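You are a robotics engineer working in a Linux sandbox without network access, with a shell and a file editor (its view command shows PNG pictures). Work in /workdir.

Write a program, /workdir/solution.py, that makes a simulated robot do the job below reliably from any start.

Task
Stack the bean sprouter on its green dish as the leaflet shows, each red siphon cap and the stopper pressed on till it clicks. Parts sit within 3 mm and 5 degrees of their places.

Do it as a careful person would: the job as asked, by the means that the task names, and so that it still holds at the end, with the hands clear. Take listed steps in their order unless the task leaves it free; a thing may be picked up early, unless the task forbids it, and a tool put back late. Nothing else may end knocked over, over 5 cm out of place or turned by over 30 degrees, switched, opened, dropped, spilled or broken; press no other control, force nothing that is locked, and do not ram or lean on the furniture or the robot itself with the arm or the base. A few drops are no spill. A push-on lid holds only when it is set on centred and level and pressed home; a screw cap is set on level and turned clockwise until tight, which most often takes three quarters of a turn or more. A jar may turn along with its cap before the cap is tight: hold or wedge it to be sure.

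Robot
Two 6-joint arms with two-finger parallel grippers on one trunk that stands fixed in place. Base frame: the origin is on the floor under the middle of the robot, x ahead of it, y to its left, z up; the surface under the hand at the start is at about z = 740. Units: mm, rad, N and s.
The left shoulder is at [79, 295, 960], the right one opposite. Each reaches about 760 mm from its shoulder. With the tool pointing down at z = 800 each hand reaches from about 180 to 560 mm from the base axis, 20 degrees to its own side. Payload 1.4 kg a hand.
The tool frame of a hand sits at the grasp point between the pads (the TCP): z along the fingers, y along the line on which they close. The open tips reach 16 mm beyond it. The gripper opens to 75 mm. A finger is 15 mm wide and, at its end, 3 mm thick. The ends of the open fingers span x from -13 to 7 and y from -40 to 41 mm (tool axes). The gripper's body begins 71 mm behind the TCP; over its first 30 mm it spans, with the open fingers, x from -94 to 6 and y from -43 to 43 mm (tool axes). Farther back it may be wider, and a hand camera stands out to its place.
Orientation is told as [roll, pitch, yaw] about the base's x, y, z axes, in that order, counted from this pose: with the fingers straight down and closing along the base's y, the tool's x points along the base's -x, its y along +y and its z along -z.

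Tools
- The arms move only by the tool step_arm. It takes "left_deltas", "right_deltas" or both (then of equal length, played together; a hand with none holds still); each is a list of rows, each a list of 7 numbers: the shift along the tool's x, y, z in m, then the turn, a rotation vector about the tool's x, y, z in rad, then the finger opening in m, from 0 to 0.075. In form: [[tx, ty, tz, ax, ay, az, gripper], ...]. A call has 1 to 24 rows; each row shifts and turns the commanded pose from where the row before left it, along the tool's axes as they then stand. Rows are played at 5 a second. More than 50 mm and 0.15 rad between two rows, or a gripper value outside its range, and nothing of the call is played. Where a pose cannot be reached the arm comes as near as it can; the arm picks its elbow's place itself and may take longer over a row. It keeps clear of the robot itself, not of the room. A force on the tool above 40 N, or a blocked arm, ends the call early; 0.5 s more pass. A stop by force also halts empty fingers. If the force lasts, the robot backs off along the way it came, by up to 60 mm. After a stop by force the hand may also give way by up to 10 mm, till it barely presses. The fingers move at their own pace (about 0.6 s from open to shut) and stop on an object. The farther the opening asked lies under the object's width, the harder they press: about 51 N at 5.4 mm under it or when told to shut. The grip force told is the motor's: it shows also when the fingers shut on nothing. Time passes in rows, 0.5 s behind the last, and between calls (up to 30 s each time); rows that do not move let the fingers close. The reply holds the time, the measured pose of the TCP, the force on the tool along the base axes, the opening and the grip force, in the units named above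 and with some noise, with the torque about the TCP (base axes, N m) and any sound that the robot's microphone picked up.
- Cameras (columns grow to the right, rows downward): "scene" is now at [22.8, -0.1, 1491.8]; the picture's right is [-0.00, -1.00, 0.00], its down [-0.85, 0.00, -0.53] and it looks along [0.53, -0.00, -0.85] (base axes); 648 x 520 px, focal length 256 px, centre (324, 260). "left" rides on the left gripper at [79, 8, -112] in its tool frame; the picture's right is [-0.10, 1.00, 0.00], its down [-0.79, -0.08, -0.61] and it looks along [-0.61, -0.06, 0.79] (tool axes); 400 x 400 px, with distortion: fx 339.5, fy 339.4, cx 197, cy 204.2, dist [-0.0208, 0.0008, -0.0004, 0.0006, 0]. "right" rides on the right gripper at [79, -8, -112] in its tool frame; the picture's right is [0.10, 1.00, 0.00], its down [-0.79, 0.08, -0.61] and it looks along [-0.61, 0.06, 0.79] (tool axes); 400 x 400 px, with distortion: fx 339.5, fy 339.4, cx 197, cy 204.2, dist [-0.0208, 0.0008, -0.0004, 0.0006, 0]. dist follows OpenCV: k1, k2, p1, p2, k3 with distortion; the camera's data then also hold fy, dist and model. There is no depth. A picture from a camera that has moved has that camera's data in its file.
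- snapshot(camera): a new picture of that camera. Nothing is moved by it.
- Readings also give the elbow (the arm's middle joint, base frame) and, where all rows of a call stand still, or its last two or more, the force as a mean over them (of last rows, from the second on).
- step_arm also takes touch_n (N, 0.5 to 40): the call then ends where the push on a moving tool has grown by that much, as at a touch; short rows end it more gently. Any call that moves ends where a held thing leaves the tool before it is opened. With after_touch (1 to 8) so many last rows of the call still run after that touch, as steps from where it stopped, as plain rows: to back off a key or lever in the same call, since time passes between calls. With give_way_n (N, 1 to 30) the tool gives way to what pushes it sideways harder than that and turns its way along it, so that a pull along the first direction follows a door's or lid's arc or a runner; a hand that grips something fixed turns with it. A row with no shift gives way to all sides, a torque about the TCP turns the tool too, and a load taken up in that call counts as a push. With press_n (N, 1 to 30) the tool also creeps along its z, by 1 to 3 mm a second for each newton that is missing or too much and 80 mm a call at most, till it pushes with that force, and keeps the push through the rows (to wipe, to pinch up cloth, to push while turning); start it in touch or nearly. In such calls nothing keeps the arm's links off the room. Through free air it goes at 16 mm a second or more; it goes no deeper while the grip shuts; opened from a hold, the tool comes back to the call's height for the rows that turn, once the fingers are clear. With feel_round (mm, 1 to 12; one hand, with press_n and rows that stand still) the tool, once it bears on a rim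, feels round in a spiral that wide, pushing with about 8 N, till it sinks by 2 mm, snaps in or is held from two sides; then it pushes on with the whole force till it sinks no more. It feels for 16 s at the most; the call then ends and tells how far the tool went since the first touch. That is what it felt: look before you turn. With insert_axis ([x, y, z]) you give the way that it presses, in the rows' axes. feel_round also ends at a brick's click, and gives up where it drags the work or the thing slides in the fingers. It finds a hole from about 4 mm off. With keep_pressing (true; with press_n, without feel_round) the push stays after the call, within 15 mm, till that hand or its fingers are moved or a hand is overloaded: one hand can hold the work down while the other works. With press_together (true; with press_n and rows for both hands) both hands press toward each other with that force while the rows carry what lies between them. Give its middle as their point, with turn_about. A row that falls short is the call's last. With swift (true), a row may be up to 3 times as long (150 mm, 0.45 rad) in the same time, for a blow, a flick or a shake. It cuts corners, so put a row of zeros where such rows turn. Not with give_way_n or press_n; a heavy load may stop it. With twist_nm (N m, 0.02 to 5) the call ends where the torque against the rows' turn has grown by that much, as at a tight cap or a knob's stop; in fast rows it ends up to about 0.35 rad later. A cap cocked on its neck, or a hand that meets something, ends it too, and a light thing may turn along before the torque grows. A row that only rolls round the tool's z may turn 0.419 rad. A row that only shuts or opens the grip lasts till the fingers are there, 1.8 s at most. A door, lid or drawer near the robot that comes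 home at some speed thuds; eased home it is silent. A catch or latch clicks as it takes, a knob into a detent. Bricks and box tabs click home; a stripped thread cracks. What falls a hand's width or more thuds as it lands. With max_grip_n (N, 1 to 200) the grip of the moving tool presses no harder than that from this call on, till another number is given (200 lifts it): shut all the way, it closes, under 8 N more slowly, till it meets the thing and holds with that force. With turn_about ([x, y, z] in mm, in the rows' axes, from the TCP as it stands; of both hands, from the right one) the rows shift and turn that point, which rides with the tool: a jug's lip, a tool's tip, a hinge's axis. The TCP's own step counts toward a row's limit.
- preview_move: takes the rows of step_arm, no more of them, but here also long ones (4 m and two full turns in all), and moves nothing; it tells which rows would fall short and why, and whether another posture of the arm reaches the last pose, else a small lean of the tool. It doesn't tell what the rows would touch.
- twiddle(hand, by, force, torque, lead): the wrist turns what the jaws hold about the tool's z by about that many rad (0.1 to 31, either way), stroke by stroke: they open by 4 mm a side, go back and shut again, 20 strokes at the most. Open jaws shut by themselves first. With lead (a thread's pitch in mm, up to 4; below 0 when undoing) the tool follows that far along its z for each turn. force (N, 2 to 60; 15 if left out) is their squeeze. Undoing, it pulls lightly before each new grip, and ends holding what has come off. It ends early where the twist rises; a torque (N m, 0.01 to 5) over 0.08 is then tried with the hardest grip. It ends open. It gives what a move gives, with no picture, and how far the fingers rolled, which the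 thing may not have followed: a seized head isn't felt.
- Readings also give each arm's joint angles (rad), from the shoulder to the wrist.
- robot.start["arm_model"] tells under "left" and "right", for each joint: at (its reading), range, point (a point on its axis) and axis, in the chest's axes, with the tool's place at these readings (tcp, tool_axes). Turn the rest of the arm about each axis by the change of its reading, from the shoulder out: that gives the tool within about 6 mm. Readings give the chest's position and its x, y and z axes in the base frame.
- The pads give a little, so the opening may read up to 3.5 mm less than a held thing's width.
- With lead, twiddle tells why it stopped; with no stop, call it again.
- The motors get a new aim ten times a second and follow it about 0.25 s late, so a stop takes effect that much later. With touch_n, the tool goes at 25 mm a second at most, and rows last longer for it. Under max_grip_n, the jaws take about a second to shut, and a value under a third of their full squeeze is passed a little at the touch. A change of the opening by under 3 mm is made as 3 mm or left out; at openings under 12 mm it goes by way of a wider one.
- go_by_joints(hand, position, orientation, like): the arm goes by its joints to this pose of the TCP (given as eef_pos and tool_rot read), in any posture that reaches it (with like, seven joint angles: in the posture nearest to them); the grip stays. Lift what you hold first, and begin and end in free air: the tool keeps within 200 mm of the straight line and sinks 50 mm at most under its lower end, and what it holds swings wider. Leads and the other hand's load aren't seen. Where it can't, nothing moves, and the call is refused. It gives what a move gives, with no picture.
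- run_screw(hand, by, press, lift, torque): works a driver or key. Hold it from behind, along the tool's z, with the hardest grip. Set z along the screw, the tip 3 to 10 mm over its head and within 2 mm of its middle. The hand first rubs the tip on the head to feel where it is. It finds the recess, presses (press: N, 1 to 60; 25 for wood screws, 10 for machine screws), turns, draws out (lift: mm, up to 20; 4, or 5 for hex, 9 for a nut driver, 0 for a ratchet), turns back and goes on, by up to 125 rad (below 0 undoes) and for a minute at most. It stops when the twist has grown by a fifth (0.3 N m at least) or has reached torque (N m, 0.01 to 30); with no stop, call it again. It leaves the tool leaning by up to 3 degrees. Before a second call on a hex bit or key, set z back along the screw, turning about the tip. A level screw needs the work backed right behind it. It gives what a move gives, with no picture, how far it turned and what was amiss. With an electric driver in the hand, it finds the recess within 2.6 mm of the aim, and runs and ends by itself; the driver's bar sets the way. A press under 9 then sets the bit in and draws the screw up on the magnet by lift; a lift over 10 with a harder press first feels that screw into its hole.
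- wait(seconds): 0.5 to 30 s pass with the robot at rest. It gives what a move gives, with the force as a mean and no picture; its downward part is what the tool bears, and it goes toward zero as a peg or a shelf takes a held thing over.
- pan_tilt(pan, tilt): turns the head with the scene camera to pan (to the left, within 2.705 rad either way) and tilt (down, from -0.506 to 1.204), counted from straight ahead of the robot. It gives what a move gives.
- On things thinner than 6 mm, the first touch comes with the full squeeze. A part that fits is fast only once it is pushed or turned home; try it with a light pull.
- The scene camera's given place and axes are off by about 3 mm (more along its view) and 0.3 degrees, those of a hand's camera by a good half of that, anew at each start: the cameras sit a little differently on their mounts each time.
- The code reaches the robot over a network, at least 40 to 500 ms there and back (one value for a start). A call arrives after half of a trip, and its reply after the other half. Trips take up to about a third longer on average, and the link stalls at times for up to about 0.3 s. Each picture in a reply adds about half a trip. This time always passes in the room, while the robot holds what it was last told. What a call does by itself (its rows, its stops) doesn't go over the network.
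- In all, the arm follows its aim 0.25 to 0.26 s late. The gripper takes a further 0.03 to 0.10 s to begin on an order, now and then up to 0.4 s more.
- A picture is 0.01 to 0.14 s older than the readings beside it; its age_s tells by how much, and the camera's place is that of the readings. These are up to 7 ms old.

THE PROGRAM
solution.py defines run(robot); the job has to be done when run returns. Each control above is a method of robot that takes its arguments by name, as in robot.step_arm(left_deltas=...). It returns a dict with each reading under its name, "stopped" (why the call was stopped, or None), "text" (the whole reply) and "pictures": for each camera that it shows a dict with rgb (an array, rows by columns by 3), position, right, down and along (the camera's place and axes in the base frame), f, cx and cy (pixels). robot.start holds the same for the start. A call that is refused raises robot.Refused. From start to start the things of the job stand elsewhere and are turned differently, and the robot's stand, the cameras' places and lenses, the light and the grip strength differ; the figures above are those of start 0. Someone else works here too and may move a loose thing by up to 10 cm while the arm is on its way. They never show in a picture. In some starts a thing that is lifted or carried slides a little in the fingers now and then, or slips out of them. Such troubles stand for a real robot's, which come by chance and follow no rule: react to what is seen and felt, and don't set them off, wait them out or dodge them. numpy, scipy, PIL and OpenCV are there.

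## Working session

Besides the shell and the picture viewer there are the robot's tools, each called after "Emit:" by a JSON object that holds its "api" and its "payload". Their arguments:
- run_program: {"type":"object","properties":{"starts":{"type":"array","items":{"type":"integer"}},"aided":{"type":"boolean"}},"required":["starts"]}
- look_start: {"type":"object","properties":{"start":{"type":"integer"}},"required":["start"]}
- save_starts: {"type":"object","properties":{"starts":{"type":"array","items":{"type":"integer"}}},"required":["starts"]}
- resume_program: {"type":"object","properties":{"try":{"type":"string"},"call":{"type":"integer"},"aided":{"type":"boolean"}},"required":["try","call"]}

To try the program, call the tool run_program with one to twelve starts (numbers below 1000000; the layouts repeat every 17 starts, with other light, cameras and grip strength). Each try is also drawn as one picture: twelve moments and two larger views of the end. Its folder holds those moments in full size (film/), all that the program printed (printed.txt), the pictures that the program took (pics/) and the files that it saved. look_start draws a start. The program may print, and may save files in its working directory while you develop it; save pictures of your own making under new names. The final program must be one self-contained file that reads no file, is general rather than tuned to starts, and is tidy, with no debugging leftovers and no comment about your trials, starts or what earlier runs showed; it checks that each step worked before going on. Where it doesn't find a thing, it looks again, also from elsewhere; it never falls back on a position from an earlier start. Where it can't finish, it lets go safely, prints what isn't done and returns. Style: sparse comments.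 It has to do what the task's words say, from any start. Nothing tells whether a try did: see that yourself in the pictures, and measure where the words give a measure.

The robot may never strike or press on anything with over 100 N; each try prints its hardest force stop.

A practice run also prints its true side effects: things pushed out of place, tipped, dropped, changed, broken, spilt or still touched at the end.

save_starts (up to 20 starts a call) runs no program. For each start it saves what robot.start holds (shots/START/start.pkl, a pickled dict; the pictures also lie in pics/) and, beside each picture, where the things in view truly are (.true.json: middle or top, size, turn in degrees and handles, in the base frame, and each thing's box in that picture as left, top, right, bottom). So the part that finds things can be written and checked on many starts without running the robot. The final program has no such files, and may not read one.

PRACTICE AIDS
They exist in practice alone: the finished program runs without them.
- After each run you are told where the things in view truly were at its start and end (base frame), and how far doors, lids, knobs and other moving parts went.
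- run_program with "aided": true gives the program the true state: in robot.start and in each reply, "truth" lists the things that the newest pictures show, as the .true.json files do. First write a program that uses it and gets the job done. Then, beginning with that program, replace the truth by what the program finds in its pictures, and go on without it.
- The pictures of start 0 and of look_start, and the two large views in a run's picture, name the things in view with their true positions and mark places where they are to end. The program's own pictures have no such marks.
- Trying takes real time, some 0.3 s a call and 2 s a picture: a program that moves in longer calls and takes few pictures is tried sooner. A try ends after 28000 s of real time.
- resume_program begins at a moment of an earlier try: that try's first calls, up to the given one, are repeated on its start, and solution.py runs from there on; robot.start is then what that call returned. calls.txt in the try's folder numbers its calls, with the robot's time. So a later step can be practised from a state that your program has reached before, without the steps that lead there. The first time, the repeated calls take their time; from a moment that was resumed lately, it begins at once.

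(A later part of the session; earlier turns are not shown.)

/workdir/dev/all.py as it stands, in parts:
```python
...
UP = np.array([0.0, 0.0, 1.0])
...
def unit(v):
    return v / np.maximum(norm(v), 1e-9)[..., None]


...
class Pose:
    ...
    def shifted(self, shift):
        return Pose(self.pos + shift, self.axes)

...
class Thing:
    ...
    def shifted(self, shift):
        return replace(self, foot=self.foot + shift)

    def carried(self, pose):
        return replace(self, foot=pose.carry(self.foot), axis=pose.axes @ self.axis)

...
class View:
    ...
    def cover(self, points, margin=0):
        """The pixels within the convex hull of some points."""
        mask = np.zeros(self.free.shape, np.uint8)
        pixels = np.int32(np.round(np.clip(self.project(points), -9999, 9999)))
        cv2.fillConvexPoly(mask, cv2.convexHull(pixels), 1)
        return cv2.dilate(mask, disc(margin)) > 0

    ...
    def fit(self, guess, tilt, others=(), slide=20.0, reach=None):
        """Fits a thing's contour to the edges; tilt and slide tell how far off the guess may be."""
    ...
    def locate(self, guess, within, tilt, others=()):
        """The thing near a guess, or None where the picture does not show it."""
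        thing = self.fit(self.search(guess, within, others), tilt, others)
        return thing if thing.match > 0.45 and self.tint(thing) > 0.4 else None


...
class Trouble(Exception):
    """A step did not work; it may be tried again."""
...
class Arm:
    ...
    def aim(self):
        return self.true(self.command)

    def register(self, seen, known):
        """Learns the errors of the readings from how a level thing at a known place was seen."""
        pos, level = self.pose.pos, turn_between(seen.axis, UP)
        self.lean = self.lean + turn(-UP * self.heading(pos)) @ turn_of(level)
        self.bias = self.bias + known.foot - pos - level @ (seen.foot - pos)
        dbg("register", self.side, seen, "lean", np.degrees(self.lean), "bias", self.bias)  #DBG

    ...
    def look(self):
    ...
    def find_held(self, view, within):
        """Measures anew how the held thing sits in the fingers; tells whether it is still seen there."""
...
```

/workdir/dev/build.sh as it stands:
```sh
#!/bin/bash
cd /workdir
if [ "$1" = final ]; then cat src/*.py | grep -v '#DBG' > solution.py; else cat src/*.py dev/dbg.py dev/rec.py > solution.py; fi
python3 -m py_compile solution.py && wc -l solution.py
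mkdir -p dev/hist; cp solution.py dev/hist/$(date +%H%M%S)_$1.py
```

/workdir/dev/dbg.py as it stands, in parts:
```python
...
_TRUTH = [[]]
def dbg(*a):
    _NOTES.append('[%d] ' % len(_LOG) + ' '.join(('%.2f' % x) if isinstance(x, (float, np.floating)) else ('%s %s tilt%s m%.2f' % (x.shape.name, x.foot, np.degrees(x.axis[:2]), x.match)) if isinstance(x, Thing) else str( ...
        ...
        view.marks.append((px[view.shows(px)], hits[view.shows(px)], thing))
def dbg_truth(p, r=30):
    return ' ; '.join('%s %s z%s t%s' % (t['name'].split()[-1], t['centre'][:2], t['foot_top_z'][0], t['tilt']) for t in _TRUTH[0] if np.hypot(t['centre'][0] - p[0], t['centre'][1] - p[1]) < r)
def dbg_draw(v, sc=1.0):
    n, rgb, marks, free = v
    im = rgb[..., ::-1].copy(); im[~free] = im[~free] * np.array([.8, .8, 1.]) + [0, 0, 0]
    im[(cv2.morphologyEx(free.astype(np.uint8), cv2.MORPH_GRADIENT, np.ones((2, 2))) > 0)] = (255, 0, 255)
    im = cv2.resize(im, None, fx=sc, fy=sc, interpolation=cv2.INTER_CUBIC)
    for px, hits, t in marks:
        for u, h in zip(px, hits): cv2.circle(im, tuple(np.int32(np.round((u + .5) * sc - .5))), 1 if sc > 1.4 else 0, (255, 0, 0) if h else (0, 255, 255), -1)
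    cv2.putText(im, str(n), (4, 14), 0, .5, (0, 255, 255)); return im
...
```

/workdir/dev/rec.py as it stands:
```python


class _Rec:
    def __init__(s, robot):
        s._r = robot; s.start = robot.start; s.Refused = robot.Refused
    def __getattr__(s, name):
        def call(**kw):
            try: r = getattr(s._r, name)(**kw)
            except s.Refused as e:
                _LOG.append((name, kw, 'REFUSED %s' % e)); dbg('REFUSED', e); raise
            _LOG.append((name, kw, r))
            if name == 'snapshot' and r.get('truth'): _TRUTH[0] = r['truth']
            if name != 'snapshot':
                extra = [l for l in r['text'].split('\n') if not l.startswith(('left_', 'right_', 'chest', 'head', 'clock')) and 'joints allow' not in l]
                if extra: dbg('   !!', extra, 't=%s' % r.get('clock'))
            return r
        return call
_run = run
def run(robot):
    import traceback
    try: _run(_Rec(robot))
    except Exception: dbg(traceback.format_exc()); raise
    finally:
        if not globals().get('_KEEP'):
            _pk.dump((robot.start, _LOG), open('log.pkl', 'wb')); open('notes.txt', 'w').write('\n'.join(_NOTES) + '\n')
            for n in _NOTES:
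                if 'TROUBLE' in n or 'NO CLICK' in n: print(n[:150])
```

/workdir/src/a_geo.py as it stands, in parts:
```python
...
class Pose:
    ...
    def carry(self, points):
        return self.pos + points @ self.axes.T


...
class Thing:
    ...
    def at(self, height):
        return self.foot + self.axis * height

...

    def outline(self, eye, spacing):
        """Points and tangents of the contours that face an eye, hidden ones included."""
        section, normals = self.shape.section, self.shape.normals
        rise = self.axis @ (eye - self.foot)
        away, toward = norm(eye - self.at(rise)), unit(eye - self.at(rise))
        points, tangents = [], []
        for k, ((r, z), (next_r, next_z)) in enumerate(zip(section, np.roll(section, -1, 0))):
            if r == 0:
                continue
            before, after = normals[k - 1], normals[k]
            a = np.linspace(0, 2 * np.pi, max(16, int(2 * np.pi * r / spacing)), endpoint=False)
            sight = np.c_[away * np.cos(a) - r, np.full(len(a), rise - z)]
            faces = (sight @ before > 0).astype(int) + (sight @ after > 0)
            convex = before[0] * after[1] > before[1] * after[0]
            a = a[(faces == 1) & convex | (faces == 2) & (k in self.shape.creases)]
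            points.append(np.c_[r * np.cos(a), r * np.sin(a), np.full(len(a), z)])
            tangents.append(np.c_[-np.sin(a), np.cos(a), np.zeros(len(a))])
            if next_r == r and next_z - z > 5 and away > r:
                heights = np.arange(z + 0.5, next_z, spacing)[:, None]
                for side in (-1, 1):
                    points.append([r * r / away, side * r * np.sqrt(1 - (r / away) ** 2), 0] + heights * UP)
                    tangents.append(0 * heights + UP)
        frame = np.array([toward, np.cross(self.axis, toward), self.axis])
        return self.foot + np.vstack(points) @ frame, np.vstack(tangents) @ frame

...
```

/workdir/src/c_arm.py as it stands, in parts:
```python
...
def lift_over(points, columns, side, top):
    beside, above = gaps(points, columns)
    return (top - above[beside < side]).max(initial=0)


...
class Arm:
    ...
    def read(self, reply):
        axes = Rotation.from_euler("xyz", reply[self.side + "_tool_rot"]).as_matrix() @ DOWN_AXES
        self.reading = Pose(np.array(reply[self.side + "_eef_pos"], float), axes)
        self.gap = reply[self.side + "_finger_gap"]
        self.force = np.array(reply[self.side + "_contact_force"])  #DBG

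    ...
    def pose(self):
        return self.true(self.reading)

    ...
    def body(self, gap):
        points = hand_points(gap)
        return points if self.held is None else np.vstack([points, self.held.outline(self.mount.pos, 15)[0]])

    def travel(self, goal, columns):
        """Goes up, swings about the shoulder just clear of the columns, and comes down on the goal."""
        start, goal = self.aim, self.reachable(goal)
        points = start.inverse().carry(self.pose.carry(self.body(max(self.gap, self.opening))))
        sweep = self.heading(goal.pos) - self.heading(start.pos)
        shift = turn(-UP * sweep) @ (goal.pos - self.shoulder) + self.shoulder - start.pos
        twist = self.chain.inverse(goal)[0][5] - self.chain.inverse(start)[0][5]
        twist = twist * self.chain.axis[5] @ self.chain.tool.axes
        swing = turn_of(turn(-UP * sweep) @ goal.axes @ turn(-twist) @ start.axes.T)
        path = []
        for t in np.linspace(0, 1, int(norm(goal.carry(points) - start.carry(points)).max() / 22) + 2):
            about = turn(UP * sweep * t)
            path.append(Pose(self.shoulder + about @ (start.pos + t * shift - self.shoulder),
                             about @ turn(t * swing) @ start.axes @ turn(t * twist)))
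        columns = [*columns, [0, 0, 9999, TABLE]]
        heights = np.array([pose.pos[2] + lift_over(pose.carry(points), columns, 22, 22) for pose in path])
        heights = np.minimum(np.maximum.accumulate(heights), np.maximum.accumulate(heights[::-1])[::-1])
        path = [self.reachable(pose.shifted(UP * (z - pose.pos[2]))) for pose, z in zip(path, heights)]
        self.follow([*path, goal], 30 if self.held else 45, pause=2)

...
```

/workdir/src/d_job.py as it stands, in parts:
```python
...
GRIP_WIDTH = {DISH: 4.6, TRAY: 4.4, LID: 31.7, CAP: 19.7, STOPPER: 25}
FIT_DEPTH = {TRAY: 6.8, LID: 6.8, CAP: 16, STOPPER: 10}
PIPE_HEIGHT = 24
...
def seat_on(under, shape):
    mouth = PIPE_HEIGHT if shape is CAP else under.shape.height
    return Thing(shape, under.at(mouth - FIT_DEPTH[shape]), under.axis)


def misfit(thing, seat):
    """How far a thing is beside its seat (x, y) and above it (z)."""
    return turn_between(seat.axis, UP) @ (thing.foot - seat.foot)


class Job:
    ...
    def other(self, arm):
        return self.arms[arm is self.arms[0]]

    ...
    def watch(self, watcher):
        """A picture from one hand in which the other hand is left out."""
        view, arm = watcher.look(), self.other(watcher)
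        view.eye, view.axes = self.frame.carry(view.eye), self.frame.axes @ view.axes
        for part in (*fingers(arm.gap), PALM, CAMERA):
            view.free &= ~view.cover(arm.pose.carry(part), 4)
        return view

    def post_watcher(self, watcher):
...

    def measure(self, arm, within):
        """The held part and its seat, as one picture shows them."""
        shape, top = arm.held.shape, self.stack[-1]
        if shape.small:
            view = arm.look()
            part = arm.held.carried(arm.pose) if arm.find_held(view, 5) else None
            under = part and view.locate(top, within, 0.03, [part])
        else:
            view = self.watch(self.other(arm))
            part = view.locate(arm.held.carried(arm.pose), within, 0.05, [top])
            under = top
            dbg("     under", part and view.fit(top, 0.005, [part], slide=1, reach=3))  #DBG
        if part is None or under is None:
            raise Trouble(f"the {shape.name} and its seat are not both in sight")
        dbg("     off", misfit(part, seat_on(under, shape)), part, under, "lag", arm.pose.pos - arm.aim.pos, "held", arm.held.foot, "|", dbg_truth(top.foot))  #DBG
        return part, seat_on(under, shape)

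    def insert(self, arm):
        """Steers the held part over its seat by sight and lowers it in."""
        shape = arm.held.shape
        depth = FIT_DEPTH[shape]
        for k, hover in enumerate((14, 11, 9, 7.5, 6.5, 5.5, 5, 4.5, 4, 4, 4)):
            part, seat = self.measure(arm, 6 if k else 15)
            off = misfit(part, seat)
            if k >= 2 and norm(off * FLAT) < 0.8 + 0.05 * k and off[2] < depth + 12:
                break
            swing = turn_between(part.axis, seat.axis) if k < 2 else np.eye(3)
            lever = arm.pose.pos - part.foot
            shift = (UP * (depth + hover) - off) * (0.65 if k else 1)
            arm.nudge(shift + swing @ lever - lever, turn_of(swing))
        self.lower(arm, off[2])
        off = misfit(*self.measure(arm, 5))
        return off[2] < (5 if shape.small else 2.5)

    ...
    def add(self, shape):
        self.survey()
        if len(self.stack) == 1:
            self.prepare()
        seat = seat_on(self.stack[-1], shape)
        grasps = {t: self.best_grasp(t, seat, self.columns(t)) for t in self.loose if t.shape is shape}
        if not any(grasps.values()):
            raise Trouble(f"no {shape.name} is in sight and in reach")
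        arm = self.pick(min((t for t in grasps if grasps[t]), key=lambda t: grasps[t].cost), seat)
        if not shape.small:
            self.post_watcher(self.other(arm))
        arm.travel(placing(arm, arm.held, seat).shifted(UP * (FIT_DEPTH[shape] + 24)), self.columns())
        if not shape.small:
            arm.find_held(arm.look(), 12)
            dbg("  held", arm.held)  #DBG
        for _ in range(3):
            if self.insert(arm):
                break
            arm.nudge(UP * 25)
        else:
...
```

View /workdir/start0/pics/000_scene.png

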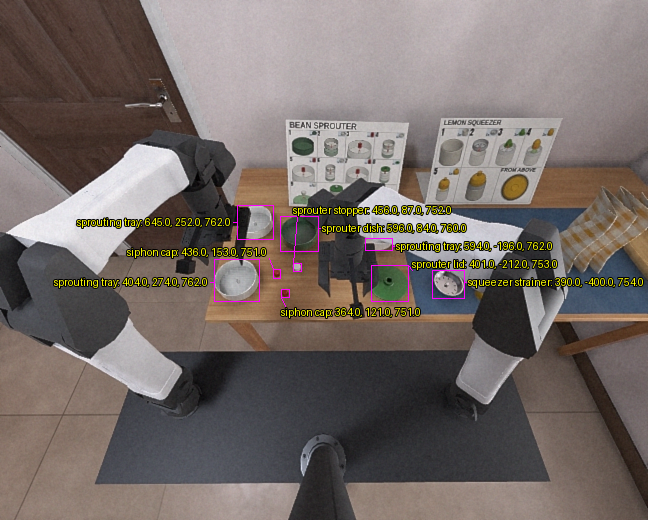

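```bash
cd /workdir && ls runs/010_start23 runs/010_start23/film | head -40; cut -c1-260 runs/010_start23/notes.txt | head -90
```

```text
runs/010_start23:
calls.txt
film
film.png
log.pkl
notes.txt
pics
printed.txt
solution.py

runs/010_start23/film:
00_0s.png
01_20s.png
02_40s.png
03_52s.png
04_76s.png
05_97s.png
06_120s.png
07_143s.png
08_169s.png
09_188s.png
10_219s.png
11_253s.png
[4] survey dish [501.6  41.7 740. ] tilt[0. 0.] m0.98 | lid [ 353.3 -172.5  740. ] tilt[0. 0.] m0.94 tray [311.  305.4 740. ] tilt[0. 0.] m1.00 tray [ 559.9 -173.4  740. ] tilt[0. 0.] m0.96 tray [516.9 358.2 740. ] tilt[0. 0.] m0.91 siphon cap [624. 154. 740.]
[4] site 1.75 [436.   8. 740.]
[4] PICK dish [501.6  41.7 740. ] tilt[0. 0.] m0.98 left [ 0. 15.] 0.52
[7]   seen dish [498.9  36.1 741.4] tilt[0.7 0.8] m0.96 dish [503.0, 38.0] z740.0 t0
[9]   seen dish [499.7  36.7 741.7] tilt[0.5 0.9] m0.94 dish [503.0, 38.0] z740.0 t0
[12]   at grasp [ 0.6  0.3 -0.2] lag [2.2 1.3 3.8]
[13]   gap 4.00 dish [  3.4 -64.3  29.1] tilt[-15.3   0.3] m0.94
[14]   held dish [  3.5 -62.6  28.5] tilt[-15.1   0.4] m0.80
[15] PUT dish [436.   8. 740.] tilt[0. 0.] m0.00
[17]   down at [-6.3  9.4  2.1] lag [-6.3  9.4  9.1]
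[23] survey dish [430.1  22.6 740. ] tilt[0. 0.] m0.97 | lid [ 353.3 -172.6  740. ] tilt[0. 0.] m0.95 tray [311.  305.4 740. ] tilt[0. 0.] m1.00 tray [ 559.9 -173.4  740. ] tilt[0. 0.] m0.96 tray [517.  358.3 740. ] tilt[0. 0.] m0.91 siphon cap [624. 154. 740.
[23] site 0.03 [430.1  22.6 740. ]
[26] register left dish [428.2  15.5 741.4] tilt[0.7 0.7] m0.91 lean [ 1.  -0.1  0. ] bias [ 0.8  5.9 -1.4]
[31] register right dish [426.9  25.7 742.3] tilt[-0.6 -1.7] m0.90 lean [-0.9  1.5  0. ] bias [ 4.1 -0.3 -1.2]
[33] PICK tray [311.  305.4 740. ] tilt[0. 0.] m1.00 left [ 0. 10.] 0.38
[35]   seen tray [310.5 306.1 737.6] tilt[ 0.3 -0.3] m0.97 tray [311.0, 301.0] z740.0 t0
[37]   seen tray [310.1 307.2 737.8] tilt[ 0.3 -0.3] m0.95 tray [311.0, 301.0] z740.0 t0
[39]   at grasp [-0.6  0.1  0.2] lag [-0.2  0.7  1.5]
[40]   gap 4.00 tray [ -0.4 -64.6  34.7] tilt[-10.   -0.2] m0.95
[41]   held tray [  1.  -63.9  32.4] tilt[-10.3   0.9] m0.91
[45]   watcher sees dish [429.5  23.  739. ] tilt[-0.1 -0. ] m0.96
[47]   held tray [  1.2 -63.9  32.2] tilt[-10.3   1. ] m0.93
[48]      under dish [430.3  22.6 739.9] tilt[-0.  -0.1] m0.87
[48]      off [ 0.8  3.5 30.1] tray [430.9  26.2 803.3] tilt[0.1 0.2] m0.81 dish [430.1  22.6 740. ] tilt[0. 0.] m0.97 lag [-0.5  3.6 -0.1] held [  1.2 -63.9  32.2] | dish [431.0, 18.0] z740.0 t0 ; tray [430.0, 20.0] z802.0 t1
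[50]      under dish [430.3  22.6 739.8] tilt[-0.1 -0.1] m0.86
[50]      off [ 0.9 -0.7 23.2] tray [431.   21.9 796.4] tilt[-0.   0.4] m0.89 dish [430.1  22.6 740. ] tilt[0. 0.] m0.97 lag [-0.   2.7  2.3] held [  1.2 -63.9  32.2] | dish [431.0, 18.0] z740.0 t0 ; tray [430.0, 16.0] z796.0 t1
[52]      under dish [430.2  22.6 739.9] tilt[-0.1 -0.1] m0.84
[52]      off [-0.6  0.7 16.9] tray [429.4  23.3 790.1] tilt[ 0.4 -0.3] m0.90 dish [430.1  22.6 740. ] tilt[0. 0.] m0.97 lag [-0.6  3.5 -0.5] held [  1.2 -63.9  32.2] | dish [431.0, 18.0] z740.0 t0 ; tray [429.0, 17.0] z788.0 t1
[54]      under dish [430.3  22.5 740. ] tilt[-0.1 -0.1] m0.83
[54]      off [-0.3  0.6 16. ] tray [429.7  23.2 789.2] tilt[ 0.4 -0.3] m0.89 dish [430.1  22.6 740. ] tilt[0. 0.] m0.97 lag [-0.9  3.8 -0.4] held [  1.2 -63.9  32.2] | dish [431.0, 18.0] z740.0 t0 ; tray [429.0, 17.0] z787.0 t1
[56]      under dish [430.4  22.4 740.5] tilt[0.2 0.1] m0.85
[56]      off [1.8 0.2 0.5] tray [431.8  22.8 773.7] tilt[-0.  -0.2] m0.96 dish [430.1  22.6 740. ] tilt[0. 0.] m0.97 lag [0.6 3.  7.1] held [  1.2 -63.9  32.2] | dish [431.0, 18.0] z740.0 t0 ; tray [431.0, 17.0] z773.0 t1
[60]   after [ 1.6  0.1 -0.3] tray [431.7  22.7 772.9] tilt[0.5 0.6] m0.93 dish [431.0, 18.0] z740.0 t0 ; tray [431.0, 17.0] z773.0 t0
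[64] register left tray [431.4  20.1 772.7] tilt[0.3 0.2] m0.96 lean [ 1.3 -0.2  0. ] bias [-1.   8.1 -1. ]
[67] survey dish [430.1  22.6 740. ] tilt[0. 0.] m0.97 tray [430.1  22.6 773.2] tilt[0. 0.] m0.00 | lid [ 353.4 -172.6  740. ] tilt[0. 0.] m0.95 tray [ 559.9 -173.5  740. ] tilt[0. 0.] m0.96 tray [517.  358.4 740. ] tilt[0. 0.] m0.91 siphon cap [624. 154. 740.
[67] PICK siphon cap [288. 126. 740.] tilt[0. 0.] m0.80 left [ 0. 15.] 0.29
[70]   seen siphon cap [284.9 128.4 741. ] tilt[ 0.2 -0.1] m0.92 cap [289.0, 122.0] z740.0 t0
[72]   seen siphon cap [285.7 130.  741.4] tilt[ 0.5 -0.2] m0.93 cap [289.0, 122.0] z740.0 t0
[75]   at grasp [0.5 0.2 0.9] lag [1.5 0.2 3.6]
[76]   gap 19.80 siphon cap [ 1.1 -0.4 24.3] tilt[-15.1   0. ] m0.93
[77]   held siphon cap [ 1.1  0.7 25.3] tilt[-16.  -0.] m0.86
[80]      off [-1.3 -2.3 45.6] siphon cap [430.1  23.1 826.8] tilt[ 0.1 -0.1] m0.87 tray [431.6  25.2 773.2] tilt[-0.2  0.2] m0.94 lag [0.2 0.3 5.4] held [ 1.4  0.7 25. ] | dish [431.0, 18.0] z740.0 t0 ; tray [431.0, 17.0] z773.0 t0 ; cap [432.0, 13.0] z825.0 
[82]      off [-0.2 -1.5 30.1] siphon cap [431.3  24.3 811.5] tilt[-0.1  0. ] m0.86 tray [431.5  25.6 773.4] tilt[-0.2  0.2] m0.95 lag [ 0.1 -0.9  5.7] held [ 1.4  0.7 25. ] | dish [431.0, 18.0] z740.0 t0 ; tray [431.0, 17.0] z773.0 t0 ; cap [433.0, 14.0] z809
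[84]      off [-0.1  0.6 24.2] siphon cap [431.2  25.9 805.7] tilt[-0.1  0.3] m0.85 tray [431.4  25.1 773.5] tilt[-0.2  0.3] m0.93 lag [-0.2 -0.1  2. ] held [ 1.3  0.7 25.1] | dish [431.0, 18.0] z740.0 t0 ; tray [431.0, 17.0] z773.0 t0 ; cap [432.0, 16.0] z803
[86]      off [-0.9  1.3  1.2] siphon cap [431.3  26.7 782.5] tilt[-0.4  0.1] m0.93 tray [432.2  25.4 773.3] tilt[-0.   0.1] m0.95 lag [-0.3  0.8 10.2] held [ 1.2  0.9 25.4] | dish [431.0, 18.0] z740.0 t0 ; tray [432.0, 17.0] z773.0 t0 ; cap [432.0, 18.0] z781
[87]      press 8 [-0.5  0.4  6.3] [-0.7  0.7 -1.1] [ 0.1  0.3 -0.1] False
[88]      press 11 [ 5.2 -4.1 10.9] [-0.6  1.1 -1.6] [ 0.   0.2 -0.1] False
[89]      press 14 [-4.1  2.2 12.9] [-1.5  1.1 -2.5] [ 0.3  0.3 -0.1] False
[90]    !! ['heard: snap'] t=179.5
[90]      press 17 [-0.6  0.1 14.8] [-1.8  1.5 -3.4] [ 0.1  0.3 -0.2] True
[91]      press 20 [-0.5  1.7 18.1] [-2.2  2.  -4. ] [ 0.3  0.5 -0.2] True
[96]   after siphon cap [430.2  27.  782.6] tilt[ 0.1 -0.1] m0.79 dish [431.0, 18.0] z740.0 t0 ; tray [432.0, 18.0] z773.0 t0 ; cap [432.0, 18.0] z780.0 t0
[99] survey dish [430.1  22.6 740. ] tilt[0. 0.] m0.97 tray [430.1  22.6 773.2] tilt[0. 0.] m0.00 | lid [ 353.4 -172.6  740. ] tilt[0. 0.] m0.95 tray [ 559.9 -173.5  740. ] tilt[0. 0.] m0.96 tray [517.  358.3 740. ] tilt[0. 0.] m0.91 siphon cap [624. 154. 740.
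[99] PICK tray [517.  358.3 740. ] tilt[0. 0.] m0.91 left [ 0. 15.] 0.46
[101]   seen tray [514.2 362.2 737.9] tilt[ 0.2 -0.9] m0.95 tray [515.0, 353.0] z740.0 t0
[103]   seen tray [513.3 363.4 738.6] tilt[ 0.2 -0.8] m0.95 tray [515.0, 353.0] z740.0 t0
[105]   at grasp [-0.8  0.5  0.6] lag [-0.   1.   4.2]
[106]   gap 4.00 tray [  4.1 -65.   34. ] tilt[-15.   -0.2] m0.95
[107]   held tray [  3.5 -63.7  32.2] tilt[-15.1   0.6] m0.94
[111]   watcher sees tray [432.1  23.5 771.6] tilt[0.2 0.5] m0.84
[113]   held tray [  3.4 -64.1  31.7] tilt[-15.1   1.1] m0.88
[114]      under tray [430.   22.5 773.1] tilt[ 0. -0.] m0.04
[114]      off [22.8 16.2 32. ] tray [452.9  38.8 842.4] tilt[-2.7 -1.9] m0.91 tray [430.1  22.6 773.2] tilt[0. 0.] m0.00 lag [16.8 16.7  4.3] held [  3.4 -64.1  31.7] | tray [454.0, 33.0] z837.0 t3
[116]      under tray [430.1  22.6 773.2] tilt[ 0. -0.] m0.10
[116]      off [ 7.1  0.  21.7] tray [437.2  22.7 832.1] tilt[-1.3  0. ] m0.90 tray [430.1  22.6 773.2] tilt[0. 0.] m0.00 lag [22.2 17.2  6.5] held [  3.4 -64.1  31.7] | tray [439.0, 18.0] z829.0 t1
[118]      under tray [430.3  22.8 773.3] tilt[0. 0.] m0.10
[118]      off [ 6.2  0.4 21. ] tray [436.3  23.  831.4] tilt[-1.2 -0. ] m0.85 tray [430.1  22.6 773.2] tilt[0. 0.] m0.00 lag [24.7 17.9  8. ] held [  3.4 -64.1  31.7] | tray [438.0, 18.0] z829.0 t1
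[120]      under tray [430.2  22.8 773.3] tilt[0. 0.] m0.09
[120]      off [-1.8 -1.  14.2] tray [428.3  21.6 824.6] tilt[-0.2 -0. ] m0.91 tray [430.1  22.6 773.2] tilt[0. 0.] m0.00 lag [21.5 17.2  4.7] held [  3.4 -64.1  31.7] | tray [430.0, 17.0] z824.0 t0
[122]      under tray [429.8  23.2 773.3] tilt[-0.  0.] m0.09
[122]      off [-3.  -1.  14.2] tray [427.1  21.6 824.6] tilt[0.1 0. ] m0.90 tray [430.1  22.6 773.2] tilt[0. 0.] m0.00 lag [19.6 16.5  4.6] held [  3.4 -64.1  31.7] | tray [429.0, 17.0] z824.0 t0
[124]      under tray [430.   22.9 773.2] tilt[-0.  0.] m0.10
[124]      off [-2.8 -0.9 13.9] tray [427.3  21.8 824.3] tilt[ 0.1 -0.1] m0.92 tray [430.1  22.6 773.2] tilt[0. 0.] m0.00 lag [17.8 16.   4.9] held [  3.4 -64.1  31.7] | tray [429.0, 17.0] z823.0 t0
[126]      under tray [430.4  23.  773.5] tilt[0. 0.] m0.10
[126]      off [-2.6 -0.7 12.7] tray [427.5  21.9 823.1] tilt[ 0.2 -0.1] m0.91 tray [430.1  22.6 773.2] tilt[0. 0.] m0.00 lag [16.9 15.6  4.6] held [  3.4 -64.1  31.7] | tray [430.0, 17.0] z822.0 t0
[128]      under tray [430.2  23.1 773.4] tilt[0. 0.] m0.11
[128]      off [-2.2 -0.1 10.9] tray [427.9  22.5 821.3] tilt[ 0.5 -0.2] m0.93 tray [430.1  22.6 773.2] tilt[0. 0.] m0.00 lag [15.7 15.9  3.5] held [  3.4 -64.1  31.7] | tray [430.0, 18.0] z820.0 t1
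[130]      under tray [430.3  23.2 773.5] tilt[0. 0.] m0.11
[130]      off [-2.1 -0.3 10.9] tray [428.   22.4 821.3] tilt[ 0.8 -0.3] m0.89 tray [430.1  22.6 773.2] tilt[0. 0.] m0.00 lag [14.6 15.6  3.3] held [  3.4 -64.1  31.7] | tray [430.0, 18.0] z819.0 t1
[132]      under tray [430.4  23.3 773.6] tilt[0. 0.] m0.12
[132]      off [-2.  -0.4 10.7] tray [428.   22.3 821.1] tilt[ 1.  -0.3] m0.91 tray [430.1  22.6 773.2] tilt[0. 0.] m0.00 lag [13.6 14.9  3.3] held [  3.4 -64.1  31.7] | tray [430.0, 18.0] z819.0 t1
[134]      under tray [430.4  23.2 773.5] tilt[0. 0.] m0.15
[134]      off [-1.9 -0.7 10.6] tray [428.2  21.9 821. ] tilt[ 1.2 -0.2] m0.91 tray [430.1  22.6 773.2] tilt[0. 0.] m0.00 lag [12.7 14.6  2.9] held [  3.4 -64.1  31.7] | tray [431.0, 17.0] z818.0 t1
[142] TROUBLE nothing was felt under the hand
```

```bash
cd /workdir && python3 - <<'E'
import re
p='src/a_geo.py'; s=open(p).read()
s=s.replace('''    def outline(self, eye, spacing):''','''    def hull(self):
        """Points round both ends of the cylinder that holds the thing."""
        angles = np.arange(24) * np.pi / 12
        ring = self.shape.radius * np.c_[np.cos(angles), np.sin(angles)] @ np.linalg.svd(self.axis[None])[2][1:]
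        return np.vstack([end + ring * k for end in (self.foot, self.at(self.shape.height)) for k in (0.4, 1)])

    def outline(self, eye, spacing):''')
open(p,'w').write(s)
p='src/c_arm.py'; s=open(p).read()
s=s.replace("self.held.outline(self.mount.pos, 15)[0]","self.held.hull()")
s=s.replace('''        heights = np.array([pose.pos[2] + lift_over(pose.carry(points), columns, 22, 22) for pose in path])
''','''        heights = np.array([pose.pos[2] + lift_over(pose.carry(points), columns, 35, 22) for pose in path])
''')
open(p,'w').write(s)
E
dev/build.sh
```

```text
1041 solution.py
```

Emit:
{"api": "run_program", "payload": {"starts": [23], "aided": true}}

```text
start 23: the program ran to its end; ended at 319 s after 190 calls; force stops 0; side effects: sprouter siphon2 is still touched; picture: runs/011_start23/film.png
truly, at the start (base frame, mm): sprouter dish middle [503.0, 38.0, 760.0], turned -2.0 degrees; sprouting tray middle [311.0, 301.0, 762.0], turned -11.0 degrees; sprouting tray middle [515.0, 353.0, 762.0], turned -31.0 degrees; sprouting tray middle [559.0, -176.0, 762.0], turned 108.0 degrees; sprouter lid middle [354.0, -175.0, 753.0], turned 31.0 degrees; siphon cap middle [330.0, 38.0, 751.0], turned -86.0 degrees; siphon cap middle [622.0, 151.0, 751.0], turned 18.0 degrees; siphon cap middle [289.0, 122.0, 751.0], turned -21.0 degrees; sprouter stopper middle [407.0, 139.0, 752.0], turned 153.0 degrees; squeezer strainer middle [340.0, -350.0, 754.0], turned -90.0 degrees; squeezer cover middle [530.0, -360.0, 777.0], turned -90.0 degrees
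truly, at the end (base frame, mm): sprouter dish middle [432.0, 17.0, 760.0], turned -3.0 degrees; sprouting tray middle [433.0, 16.0, 795.0], turned -40.0 degrees; sprouting tray middle [434.0, 16.0, 832.0], turned -66.0 degrees; sprouting tray middle [559.0, -176.0, 762.0], turned 108.0 degrees; sprouter lid middle [354.0, -175.0, 753.0], turned 31.0 degrees; siphon cap middle [330.0, 38.0, 751.0], turned -86.0 degrees; siphon cap middle [436.0, 13.0, 846.0], turned -2.0 degrees; lemon cone middle [310.0, -460.0, 765.0], turned -90.0 degrees; lime cone middle [310.0, -550.0, 757.0], turned -90.0 degrees; squeezer jug middle [430.0, -470.0, 774.0], turned -90.0 degrees; squeezer strainer middle [340.0, -350.0, 754.0], turned -90.0 degrees; bean sprouter leaflet middle [812.0, 51.0, 873.0], turned -90.0 degrees; squeezer cover middle [530.0, -360.0, 777.0], turned -90.0 degrees
Not done: siphon cap, tray, siphon cap, lid, stopper - the siphon cap does not go in
[190] TROUBLE the siphon cap does not go in
```

```bash
cd /workdir && sed -n '52,200p' runs/011_start23/notes.txt | sed -e 's/siphon //g' -e 's/dish \[[0-9., ]*\] z740.0 t0 ; //' -e 's/  */ /g' -e 's/\.0\b//g'| cut -c1-250
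```

```text
[97] press 14 [-1.3 0.3 14.6] [-0.4 1.8 -2.4] [0.3 0.4 0.1] False
[98] !! ['heard: snap'] t=182.7
[98] press 17 [ 0.6 -1.2 16.8] [-0.8 2.3 -3.4] [0.5 0.6 0. ] True
[99] press 20 [-1.6 -0.9 19.2] [-1.2 2.3 -3.8] [0.5 0.7 0. ] True
[104] after cap [429.2 24.5 783.4] tilt[ 0.3 -0. ] m0.85 tray [432, 16] z773 t0 ; cap [432, 16] z780 t0
[107] survey dish [430.8 21.6 740. ] tilt[0. 0.] m0.98 tray [430.8 21.6 773.2] tilt[0. 0.] m0.00 | lid [ 353.4 -172.5 740. ] tilt[0. 0.] m0.95 tray [ 559.9 -173.4 740. ] tilt[0. 0.] m0.96 tray [517.1 358.3 740. ] tilt[0. 0.] m0.91 cap [624. 154. 740.
[107] PICK tray [517.1 358.3 740. ] tilt[0. 0.] m0.91 left [ 0. 15.] 0.46
[109] seen tray [514. 361.8 738. ] tilt[ 0.2 -0.9] m0.94 tray [515, 353] z740 t0
[111] seen tray [512.9 363.1 738.2] tilt[ 0.2 -0.9] m0.97 tray [515, 353] z740 t0
[113] at grasp [0.3 0. 0.7] lag [1.3 0.3 3. ]
[114] gap 4.00 tray [ 4.6 -64.8 33.7] tilt[-15. -0.1] m0.97
[115] held tray [ 3.4 -63.6 32. ] tilt[-15.1 0.4] m0.94
[119] watcher sees tray [432.5 21.6 771.8] tilt[0.3 0.6] m0.87
[121] held tray [ 1.9 -64.7 34.6] tilt[-13.7 1.4] m0.84
[122] under tray [431. 21.6 772.6] tilt[0. 0.] m0.94
[122] off [ 1.7 -1.1 28.9] tray [432.5 20.5 839.3] tilt[ 0.4 -0.2] m0.82 tray [430.8 21.6 773.2] tilt[0. 0.] m0.00 lag [ 0.2 2.1 -1.2] held [ 1.9 -64.7 34.6] | tray [432, 16] z773 t0 ; tray [434, 15] z838 t0 ; cap [432, 16] z780 t0
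[124] under tray [431.1 21.6 772.7] tilt[-0. 0.] m0.92
[124] off [-0.5 0.6 17.9] tray [430.3 22.2 828.3] tilt[ 0.4 -0.3] m0.89 tray [430.8 21.6 773.2] tilt[0. 0.] m0.00 lag [ 0.4 3.1 -3.4] held [ 1.9 -64.7 34.6] | tray [432, 16] z773 t0 ; tray [432, 17] z827 t1 ; cap [432, 16] z780 t0
[126] under tray [431. 21.5 772.8] tilt[-0. 0.1] m0.93
[126] off [-0.9 0.4 16. ] tray [429.9 22. 826.4] tilt[ 0.1 -0.1] m0.89 tray [430.8 21.6 773.2] tilt[0. 0.] m0.00 lag [-0.9 2.3 -5.6] held [ 1.9 -64.7 34.6] | tray [432, 16] z773 t0 ; tray [432, 17] z825 t0 ; cap [432, 16] z780 t0
[128] under tray [431. 21.6 772.7] tilt[-0. 0.1] m0.91
[128] off [-0.9 0.5 15.9] tray [429.9 22. 826.3] tilt[ 0.1 -0.1] m0.92 tray [430.8 21.6 773.2] tilt[0. 0.] m0.00 lag [-1.4 2.6 -5.5] held [ 1.9 -64.7 34.6] | tray [432, 16] z773 t0 ; tray [432, 17] z825 t0 ; cap [432, 16] z780 t0
[130] under tray [431. 21.5 772.8] tilt[-0. 0.1] m0.92
[130] off [-0.6 0.3 16.1] tray [430.3 21.9 826.5] tilt[-0. -0.] m0.89 tray [430.8 21.6 773.2] tilt[0. 0.] m0.00 lag [-1.6 3. -4.1] held [ 1.9 -64.7 34.6] | tray [432, 16] z773 t0 ; tray [432, 17] z826 t0 ; cap [432, 16] z780 t0
[134] under tray [431.5 21.4 772.8] tilt[-0. -0.1] m0.87
[134] off [ 1.2 -0.9 0.7] tray [432. 20.7 811.1] tilt[-0.3 0.8] m0.77 tray [430.8 21.6 773.2] tilt[0. 0.] m0.00 lag [-0. 1.9 10. ] held [ 1.9 -64.7 34.6] | tray [433, 16] z773 t0 ; tray [433, 16] z810 t1 ; cap [433, 16] z780 t0
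[138] after [ 1.2 -0.6 -0.1] tray [432. 21. 810.3] tilt[-0.1 -0. ] m0.76 tray [433, 16] z773 t0 ; tray [433, 16] z810 t0 ; cap [433, 16] z780 t0
[142] register left tray [432. 21.4 810. ] tilt[-0.1 0. ] m0.92 lean [ 1.3 -0.1 0. ] bias [-2.4 7.9 -0.8]
[145] survey dish [430.8 21.6 740. ] tilt[0. 0.] m0.98 tray [430.8 21.6 773.2] tilt[0. 0.] m0.00 tray [430.8 21.6 810.4] tilt[0. 0.] m0.00 | lid [ 353.4 -172.6 740. ] tilt[0. 0.] m0.95 tray [ 559.9 -173.5 740. ] tilt[0. 0.] m0.96 cap [624. 154. 740.]
[145] PICK cap [624. 154. 740.] tilt[0. 0.] m0.84 left [ 0. 30.] 2.00
[148] seen cap [619.5 159.7 740.8] tilt[ 0.2 -0.1] m0.90 cap [622, 151] z740 t0
[150] seen cap [620.2 162.8 741.1] tilt[ 0.4 -0.3] m0.89 cap [622, 151] z740 t0
[152] at grasp [ 0.5 -0.1 0.1] lag [ 0.8 -1.5 1.5]
[153] gap 19.10 cap [ 8.3 -0.1 22.1] tilt[-28.9 -0.1] m0.89
[154] held cap [ 9.6 0.8 21.7] tilt[-29.3 -0.2] m0.84
[157] off [ 1.8 -0.9 41.9] cap [433.6 21.8 860.4] tilt[-0. 0.1] m0.89 tray [432. 22.9 810.5] tilt[-0.3 -0.2] m0.93 lag [3. 0.1 1.9] held [ 9.9 0.7 21.4] | tray [433, 16] z773 t0 ; tray [433, 16] z810 t0 ; cap [438, 13] z858 t1
[159] off [-1. 0.1 29.3] cap [430.8 22.7 847.8] tilt[-0.1 -0.2] m0.90 tray [431.9 22.7 810.5] tilt[-0.1 -0.3] m0.90 lag [2.1 0.1 1.2] held [ 9.7 0.7 21.5] | tray [433, 16] z773 t0 ; tray [433, 16] z810 t0 ; cap [435, 14] z846 t1
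[161] off [-1. 0.1 27.4] cap [430.7 22.4 846. ] tilt[ 0. -0.1] m0.92 tray [431.8 22.5 810.6] tilt[-0.2 -0.3] m0.88 lag [ 1.5 -0.1 0.9] held [ 9.8 0.7 21.4] | tray [433, 16] z773 t0 ; tray [433, 16] z810 t0 ; cap [435, 14] z844 t1
[163] off [-0.2 -0.6 25.6] cap [431.7 22.2 844.4] tilt[-0.1 -0.1] m0.90 tray [432. 23. 810.7] tilt[-0.2 -0.3] m0.87 lag [ 1.8 -0.2 0.8] held [ 9.8 0.7 21.4] | tray [433, 16] z773 t0 ; tray [433, 16] z810 t0 ; cap [435, 13] z842 t1
[165] off [ 6.1 -5.6 17.6] cap [438.3 17. 835.1] tilt[-1.8 0.9] m0.92 tray [432.3 22.8 809.6] tilt[-0.2 -0.5] m0.81 lag [ 7.6 -5. 24. ] held [ 9.7 0.7 21.5] | tray [433, 16] z773 t0 ; tray [433, 16] z810 t0 ; cap [442, 9] z834 t3
[167] off [ 1.6 -2.2 17.2] cap [433.4 20.4 836.3] tilt[-0.4 0. ] m0.92 tray [431.9 22.7 811.1] tilt[-0.2 -0.3] m0.83 lag [ 3.1 -1.9 0.4] held [ 9.7 0.7 21.6] | tray [433, 16] z773 t0 ; tray [433, 16] z810 t0 ; cap [437, 12] z834 t1
[169] off [-2.9 1.9 22.4] cap [429.2 24.2 841.6] tilt[ 0.6 -0.8] m0.91 tray [432.3 22.4 811.2] tilt[-0.2 -0.3] m0.86 lag [ 0.9 -0.5 -7. ] held [ 9.7 0.7 21.6] | tray [433, 16] z773 t0 ; tray [433, 16] z810 t0 ; cap [433, 16] z839 t0
[171] off [-1.3 1.1 27.8] cap [430.9 23.3 846.9] tilt[-0.1 -0.5] m0.93 tray [432.3 22.3 811.1] tilt[-0.2 -0.2] m0.88 lag [ 0.9 -0.5 -4.8] held [ 9.8 0.7 21.4] | tray [433, 16] z773 t0 ; tray [433, 16] z810 t0 ; cap [435, 15] z844 t1
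[173] off [-0.7 0.5 28. ] cap [431.4 23.1 846.8] tilt[-0.1 -0.3] m0.89 tray [432.3 22.8 810.7] tilt[-0.2 -0.3] m0.89 lag [ 0.5 0.2 -3.1] held [ 9.8 0.7 21.4] | tray [433, 16] z773 t0 ; tray [433, 16] z810 t0 ; cap [435, 14] z845 t1
[175] off [ 1. -0.9 28.7] cap [433.2 21.5 847.6] tilt[-0.5 -0. ] m0.92 tray [432.4 22.6 810.9] tilt[-0.2 -0.3] m0.88 lag [ 1.6 -0.9 0.7] held [ 9.7 0.7 21.6] | tray [433, 16] z773 t0 ; tray [433, 16] z810 t0 ; cap [437, 13] z845 t2
[177] off [ 1. -0.9 26.3] cap [433. 22. 845.] tilt[-0.6 0.1] m0.92 tray [432.2 23.1 810.8] tilt[-0.2 -0.3] m0.87 lag [ 2.1 -1.1 2.1] held [ 9.8 0.7 21.4] | tray [433, 16] z773 t0 ; tray [433, 16] z810 t0 ; cap [437, 13] z843 t2
[179] off [ 0.1 -0.3 23.2] cap [432.3 22.5 841.8] tilt[-0.6 0.1] m0.90 tray [432.4 22.9 810.6] tilt[-0.2 -0.3] m0.87 lag [ 2.1 -1.2 2. ] held [ 9.8 0.7 21.4] | tray [433, 16] z773 t0 ; tray [433, 16] z810 t0 ; cap [436, 14] z840 t2
[181] off [ 4.6 -4.1 17.6] cap [437.2 18.6 835.1] tilt[-2.2 1.4] m0.89 tray [432.7 22.8 809.6] tilt[-0.2 -0.4] m0.85 lag [ 6.2 -4.5 25.4] held [ 9.7 0.7 21.5] | tray [433, 16] z773 t0 ; tray [434, 15] z810 t0 ; cap [440, 10] z834 t4
[183] off [ 0.3 -0.6 17.6] cap [432.8 22.2 836.4] tilt[-0.8 0.3] m0.92 tray [432.6 22.9 810.8] tilt[-0.2 -0.3] m0.83 lag [ 2.1 -1.1 2. ] held [ 9.6 0.6 21.8] | tray [433, 16] z773 t0 ; tray [433, 16] z810 t0 ; cap [436, 14] z834 t2
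[185] off [-1.4 1. 26. ] cap [430.8 23.9 844.8] tilt[ 0.2 -0.8] m0.92 tray [432.3 23. 810.8] tilt[-0.2 -0.3] m0.86 lag [ 1. -0.5 -2.3] held [ 9.9 0.7 21.3] | tray [433, 16] z773 t0 ; tray [433, 16] z810 t0 ; cap [435, 15] z843 t0
[187] off [-0.4 0.1 26.4] cap [431.9 23. 845.2] tilt[ 0. -0.6] m0.90 tray [432.3 23. 810.9] tilt[-0.2 -0.3] m0.86 lag [ 1.3 -0.8 -2.5] held [ 9.9 0.7 21.3] | tray [433, 16] z773 t0 ; tray [433, 16] z810 t0 ; cap [436, 14] z843 t1
[189] off [ 6.1 -5.5 17.5] cap [438.4 16.8 835.4] tilt[-2. 0.9] m0.89 tray [432.4 22.5 809.9] tilt[-0.2 -0.4] m0.84 lag [ 6.8 -6.3 21. ] held [ 9.7 0.7 21.5] | tray [433, 16] z773 t0 ; tray [434, 15] z810 t0 ; cap [442, 9] z834 t3
[190] TROUBLE the cap does not go in
```

```bash
cd /workdir && python3 - <<'E'
p='src/d_job.py'; s=open(p).read()
a=s.index("    def measure(self, arm, within):"); b=s.index("    def insert(self, arm):")
s=s[:a]+'''    def measure(self, arm, within):
        """The held part and its seat as they are seen. A small part is where both hands' lines of sight cross."""
        shape, top = arm.held.shape, self.stack[-1]
        if shape.small:
            view = arm.look()
            under = arm.find_held(view, 5) and view.locate(top, within, 0.03, [arm.held.carried(arm.pose)])
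            if not under:
                raise Trouble(f"the {shape.name} and its seat are not both in sight")
            arm.register(under, top)
        guess, view = arm.held.carried(arm.pose), self.watch(self.other(arm))
        if shape.small:
            part = view.fit(guess, 0.005, [top], slide=3, reach=4)
            ray, across = unit(guess.foot - arm.pose.carry(arm.mount.pos)), np.cross(UP, part.foot - view.eye)
            depth = (part.foot - guess.foot) @ across / (ray @ across)
            dbg("     depth", depth, part.match, part.foot - guess.foot)  #DBG
            part = guess.shifted(ray * depth)
        else:
            part = view.locate(guess, within, 0.05, [top])
        under = top
        dbg("     under", part and view.fit(top, 0.005, [part], slide=1, reach=3))  #DBG
        if part is None or under is None:
            raise Trouble(f"the {shape.name} and its seat are not both in sight")
        dbg("     off", misfit(part, seat_on(under, shape)), part, "lag", arm.pose.pos - arm.aim.pos, "held", arm.held.foot, "|", dbg_truth(top.foot))  #DBG
        return part, seat_on(under, shape)

'''+s[b:]
s=s.replace('''        if not shape.small:
            self.post_watcher(self.other(arm))
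''','''        self.post_watcher(self.other(arm))
''')
s=s.replace("view.free &= ~view.cover(arm.pose.carry(part), 4)","view.free &= ~view.cover(arm.pose.carry(part), 2)")
s=s.replace("CAP: 16,","CAP: 17,")
open(p,'w').write(s)
p='dev/dbg.py'; s=open(p).read()
a=s.index("def dbg_truth"); b=s.index("def dbg_draw")
s=s[:a]+'''def dbg_truth(p, r=30):
    ts = sorted([t for t in _TRUTH[0] if np.hypot(t['centre'][0] - p[0], t['centre'][1] - p[1]) < r and t['foot_top_z'][0] > p[2] - 5], key=lambda t: t['foot_top_z'][0])
    return ' ; '.join('%s %d %d %d t%d' % (t['name'].split()[-1], *t['centre'][:2], t['foot_top_z'][0], t['tilt']) for t in (ts if len(ts) < 3 else [ts[0], ts[-1]]))
'''+s[b:]
open(p,'w').write(s)
E
cat > dev/n.sh <<'E'
#!/bin/bash
# n.sh RUNPREFIX first last [grep pattern] [width]
f=$(ls -d /workdir/runs/$1* | head -1)/notes.txt
awk -v a=$2 -v b=$3 '{n=$1; gsub(/[\[\]]/,"",n); if (n+0>0) c=n+0; if (c>=a && c<=b) print}' $f | grep -E "${4:-.}" | sed -e 's/siphon //g' -e 's/  */ /g' -e 's/\.0\b//g' -e 's/\[ /[/g' -e 's/\. / /g' -e 's/\.\]/]/g' -e 's/ \]/]/g' -e 's/ tilt\[0 0\]//g' | cut -c1-${5:-220}
E
chmod +x dev/n.sh; dev/build.sh
```

```text
1049 solution.py
```

Emit:
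{"api": "run_program", "payload": {"starts": [23], "aided": true}}

```text
start 23: the program ran to its end; ended at 645 s after 380 calls; force stops 0; side effects: none; picture: runs/012_start23/film.png
truly, at the start (base frame, mm): sprouter dish middle [503.0, 38.0, 760.0], turned -2.0 degrees; sprouting tray middle [311.0, 301.0, 762.0], turned -11.0 degrees; sprouting tray middle [515.0, 353.0, 762.0], turned -31.0 degrees; sprouting tray middle [559.0, -176.0, 762.0], turned 108.0 degrees; sprouter lid middle [354.0, -175.0, 753.0], turned 31.0 degrees; siphon cap middle [330.0, 38.0, 751.0], turned -86.0 degrees; siphon cap middle [622.0, 151.0, 751.0], turned 18.0 degrees; siphon cap middle [289.0, 122.0, 751.0], turned -21.0 degrees; sprouter stopper middle [407.0, 139.0, 752.0], turned 153.0 degrees; squeezer strainer middle [340.0, -350.0, 754.0], turned -90.0 degrees; squeezer cover middle [530.0, -360.0, 777.0], turned -90.0 degrees
truly, at the end (base frame, mm): sprouter dish middle [432.0, -34.0, 760.0], turned -4.0 degrees; sprouting tray middle [432.0, -35.0, 795.0], turned -25.0 degrees; sprouting tray middle [433.0, -36.0, 832.0], turned -73.0 degrees; sprouting tray middle [434.0, -36.0, 869.0], turned 124.0 degrees; sprouter lid middle [435.0, -37.0, 897.0], turned 44.0 degrees; sprouter stopper middle [435.0, -37.0, 912.0], turned 135.0 degrees; lemon cone middle [310.0, -460.0, 765.0], turned -90.0 degrees; lime cone middle [310.0, -550.0, 757.0], turned -90.0 degrees; squeezer jug middle [430.0, -470.0, 774.0], turned -90.0 degrees; squeezer strainer middle [340.0, -350.0, 754.0], turned -90.0 degrees; squeezer cover middle [530.0, -360.0, 777.0], turned -90.0 degrees
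[26] TROUBLE the dish is not where it was
```

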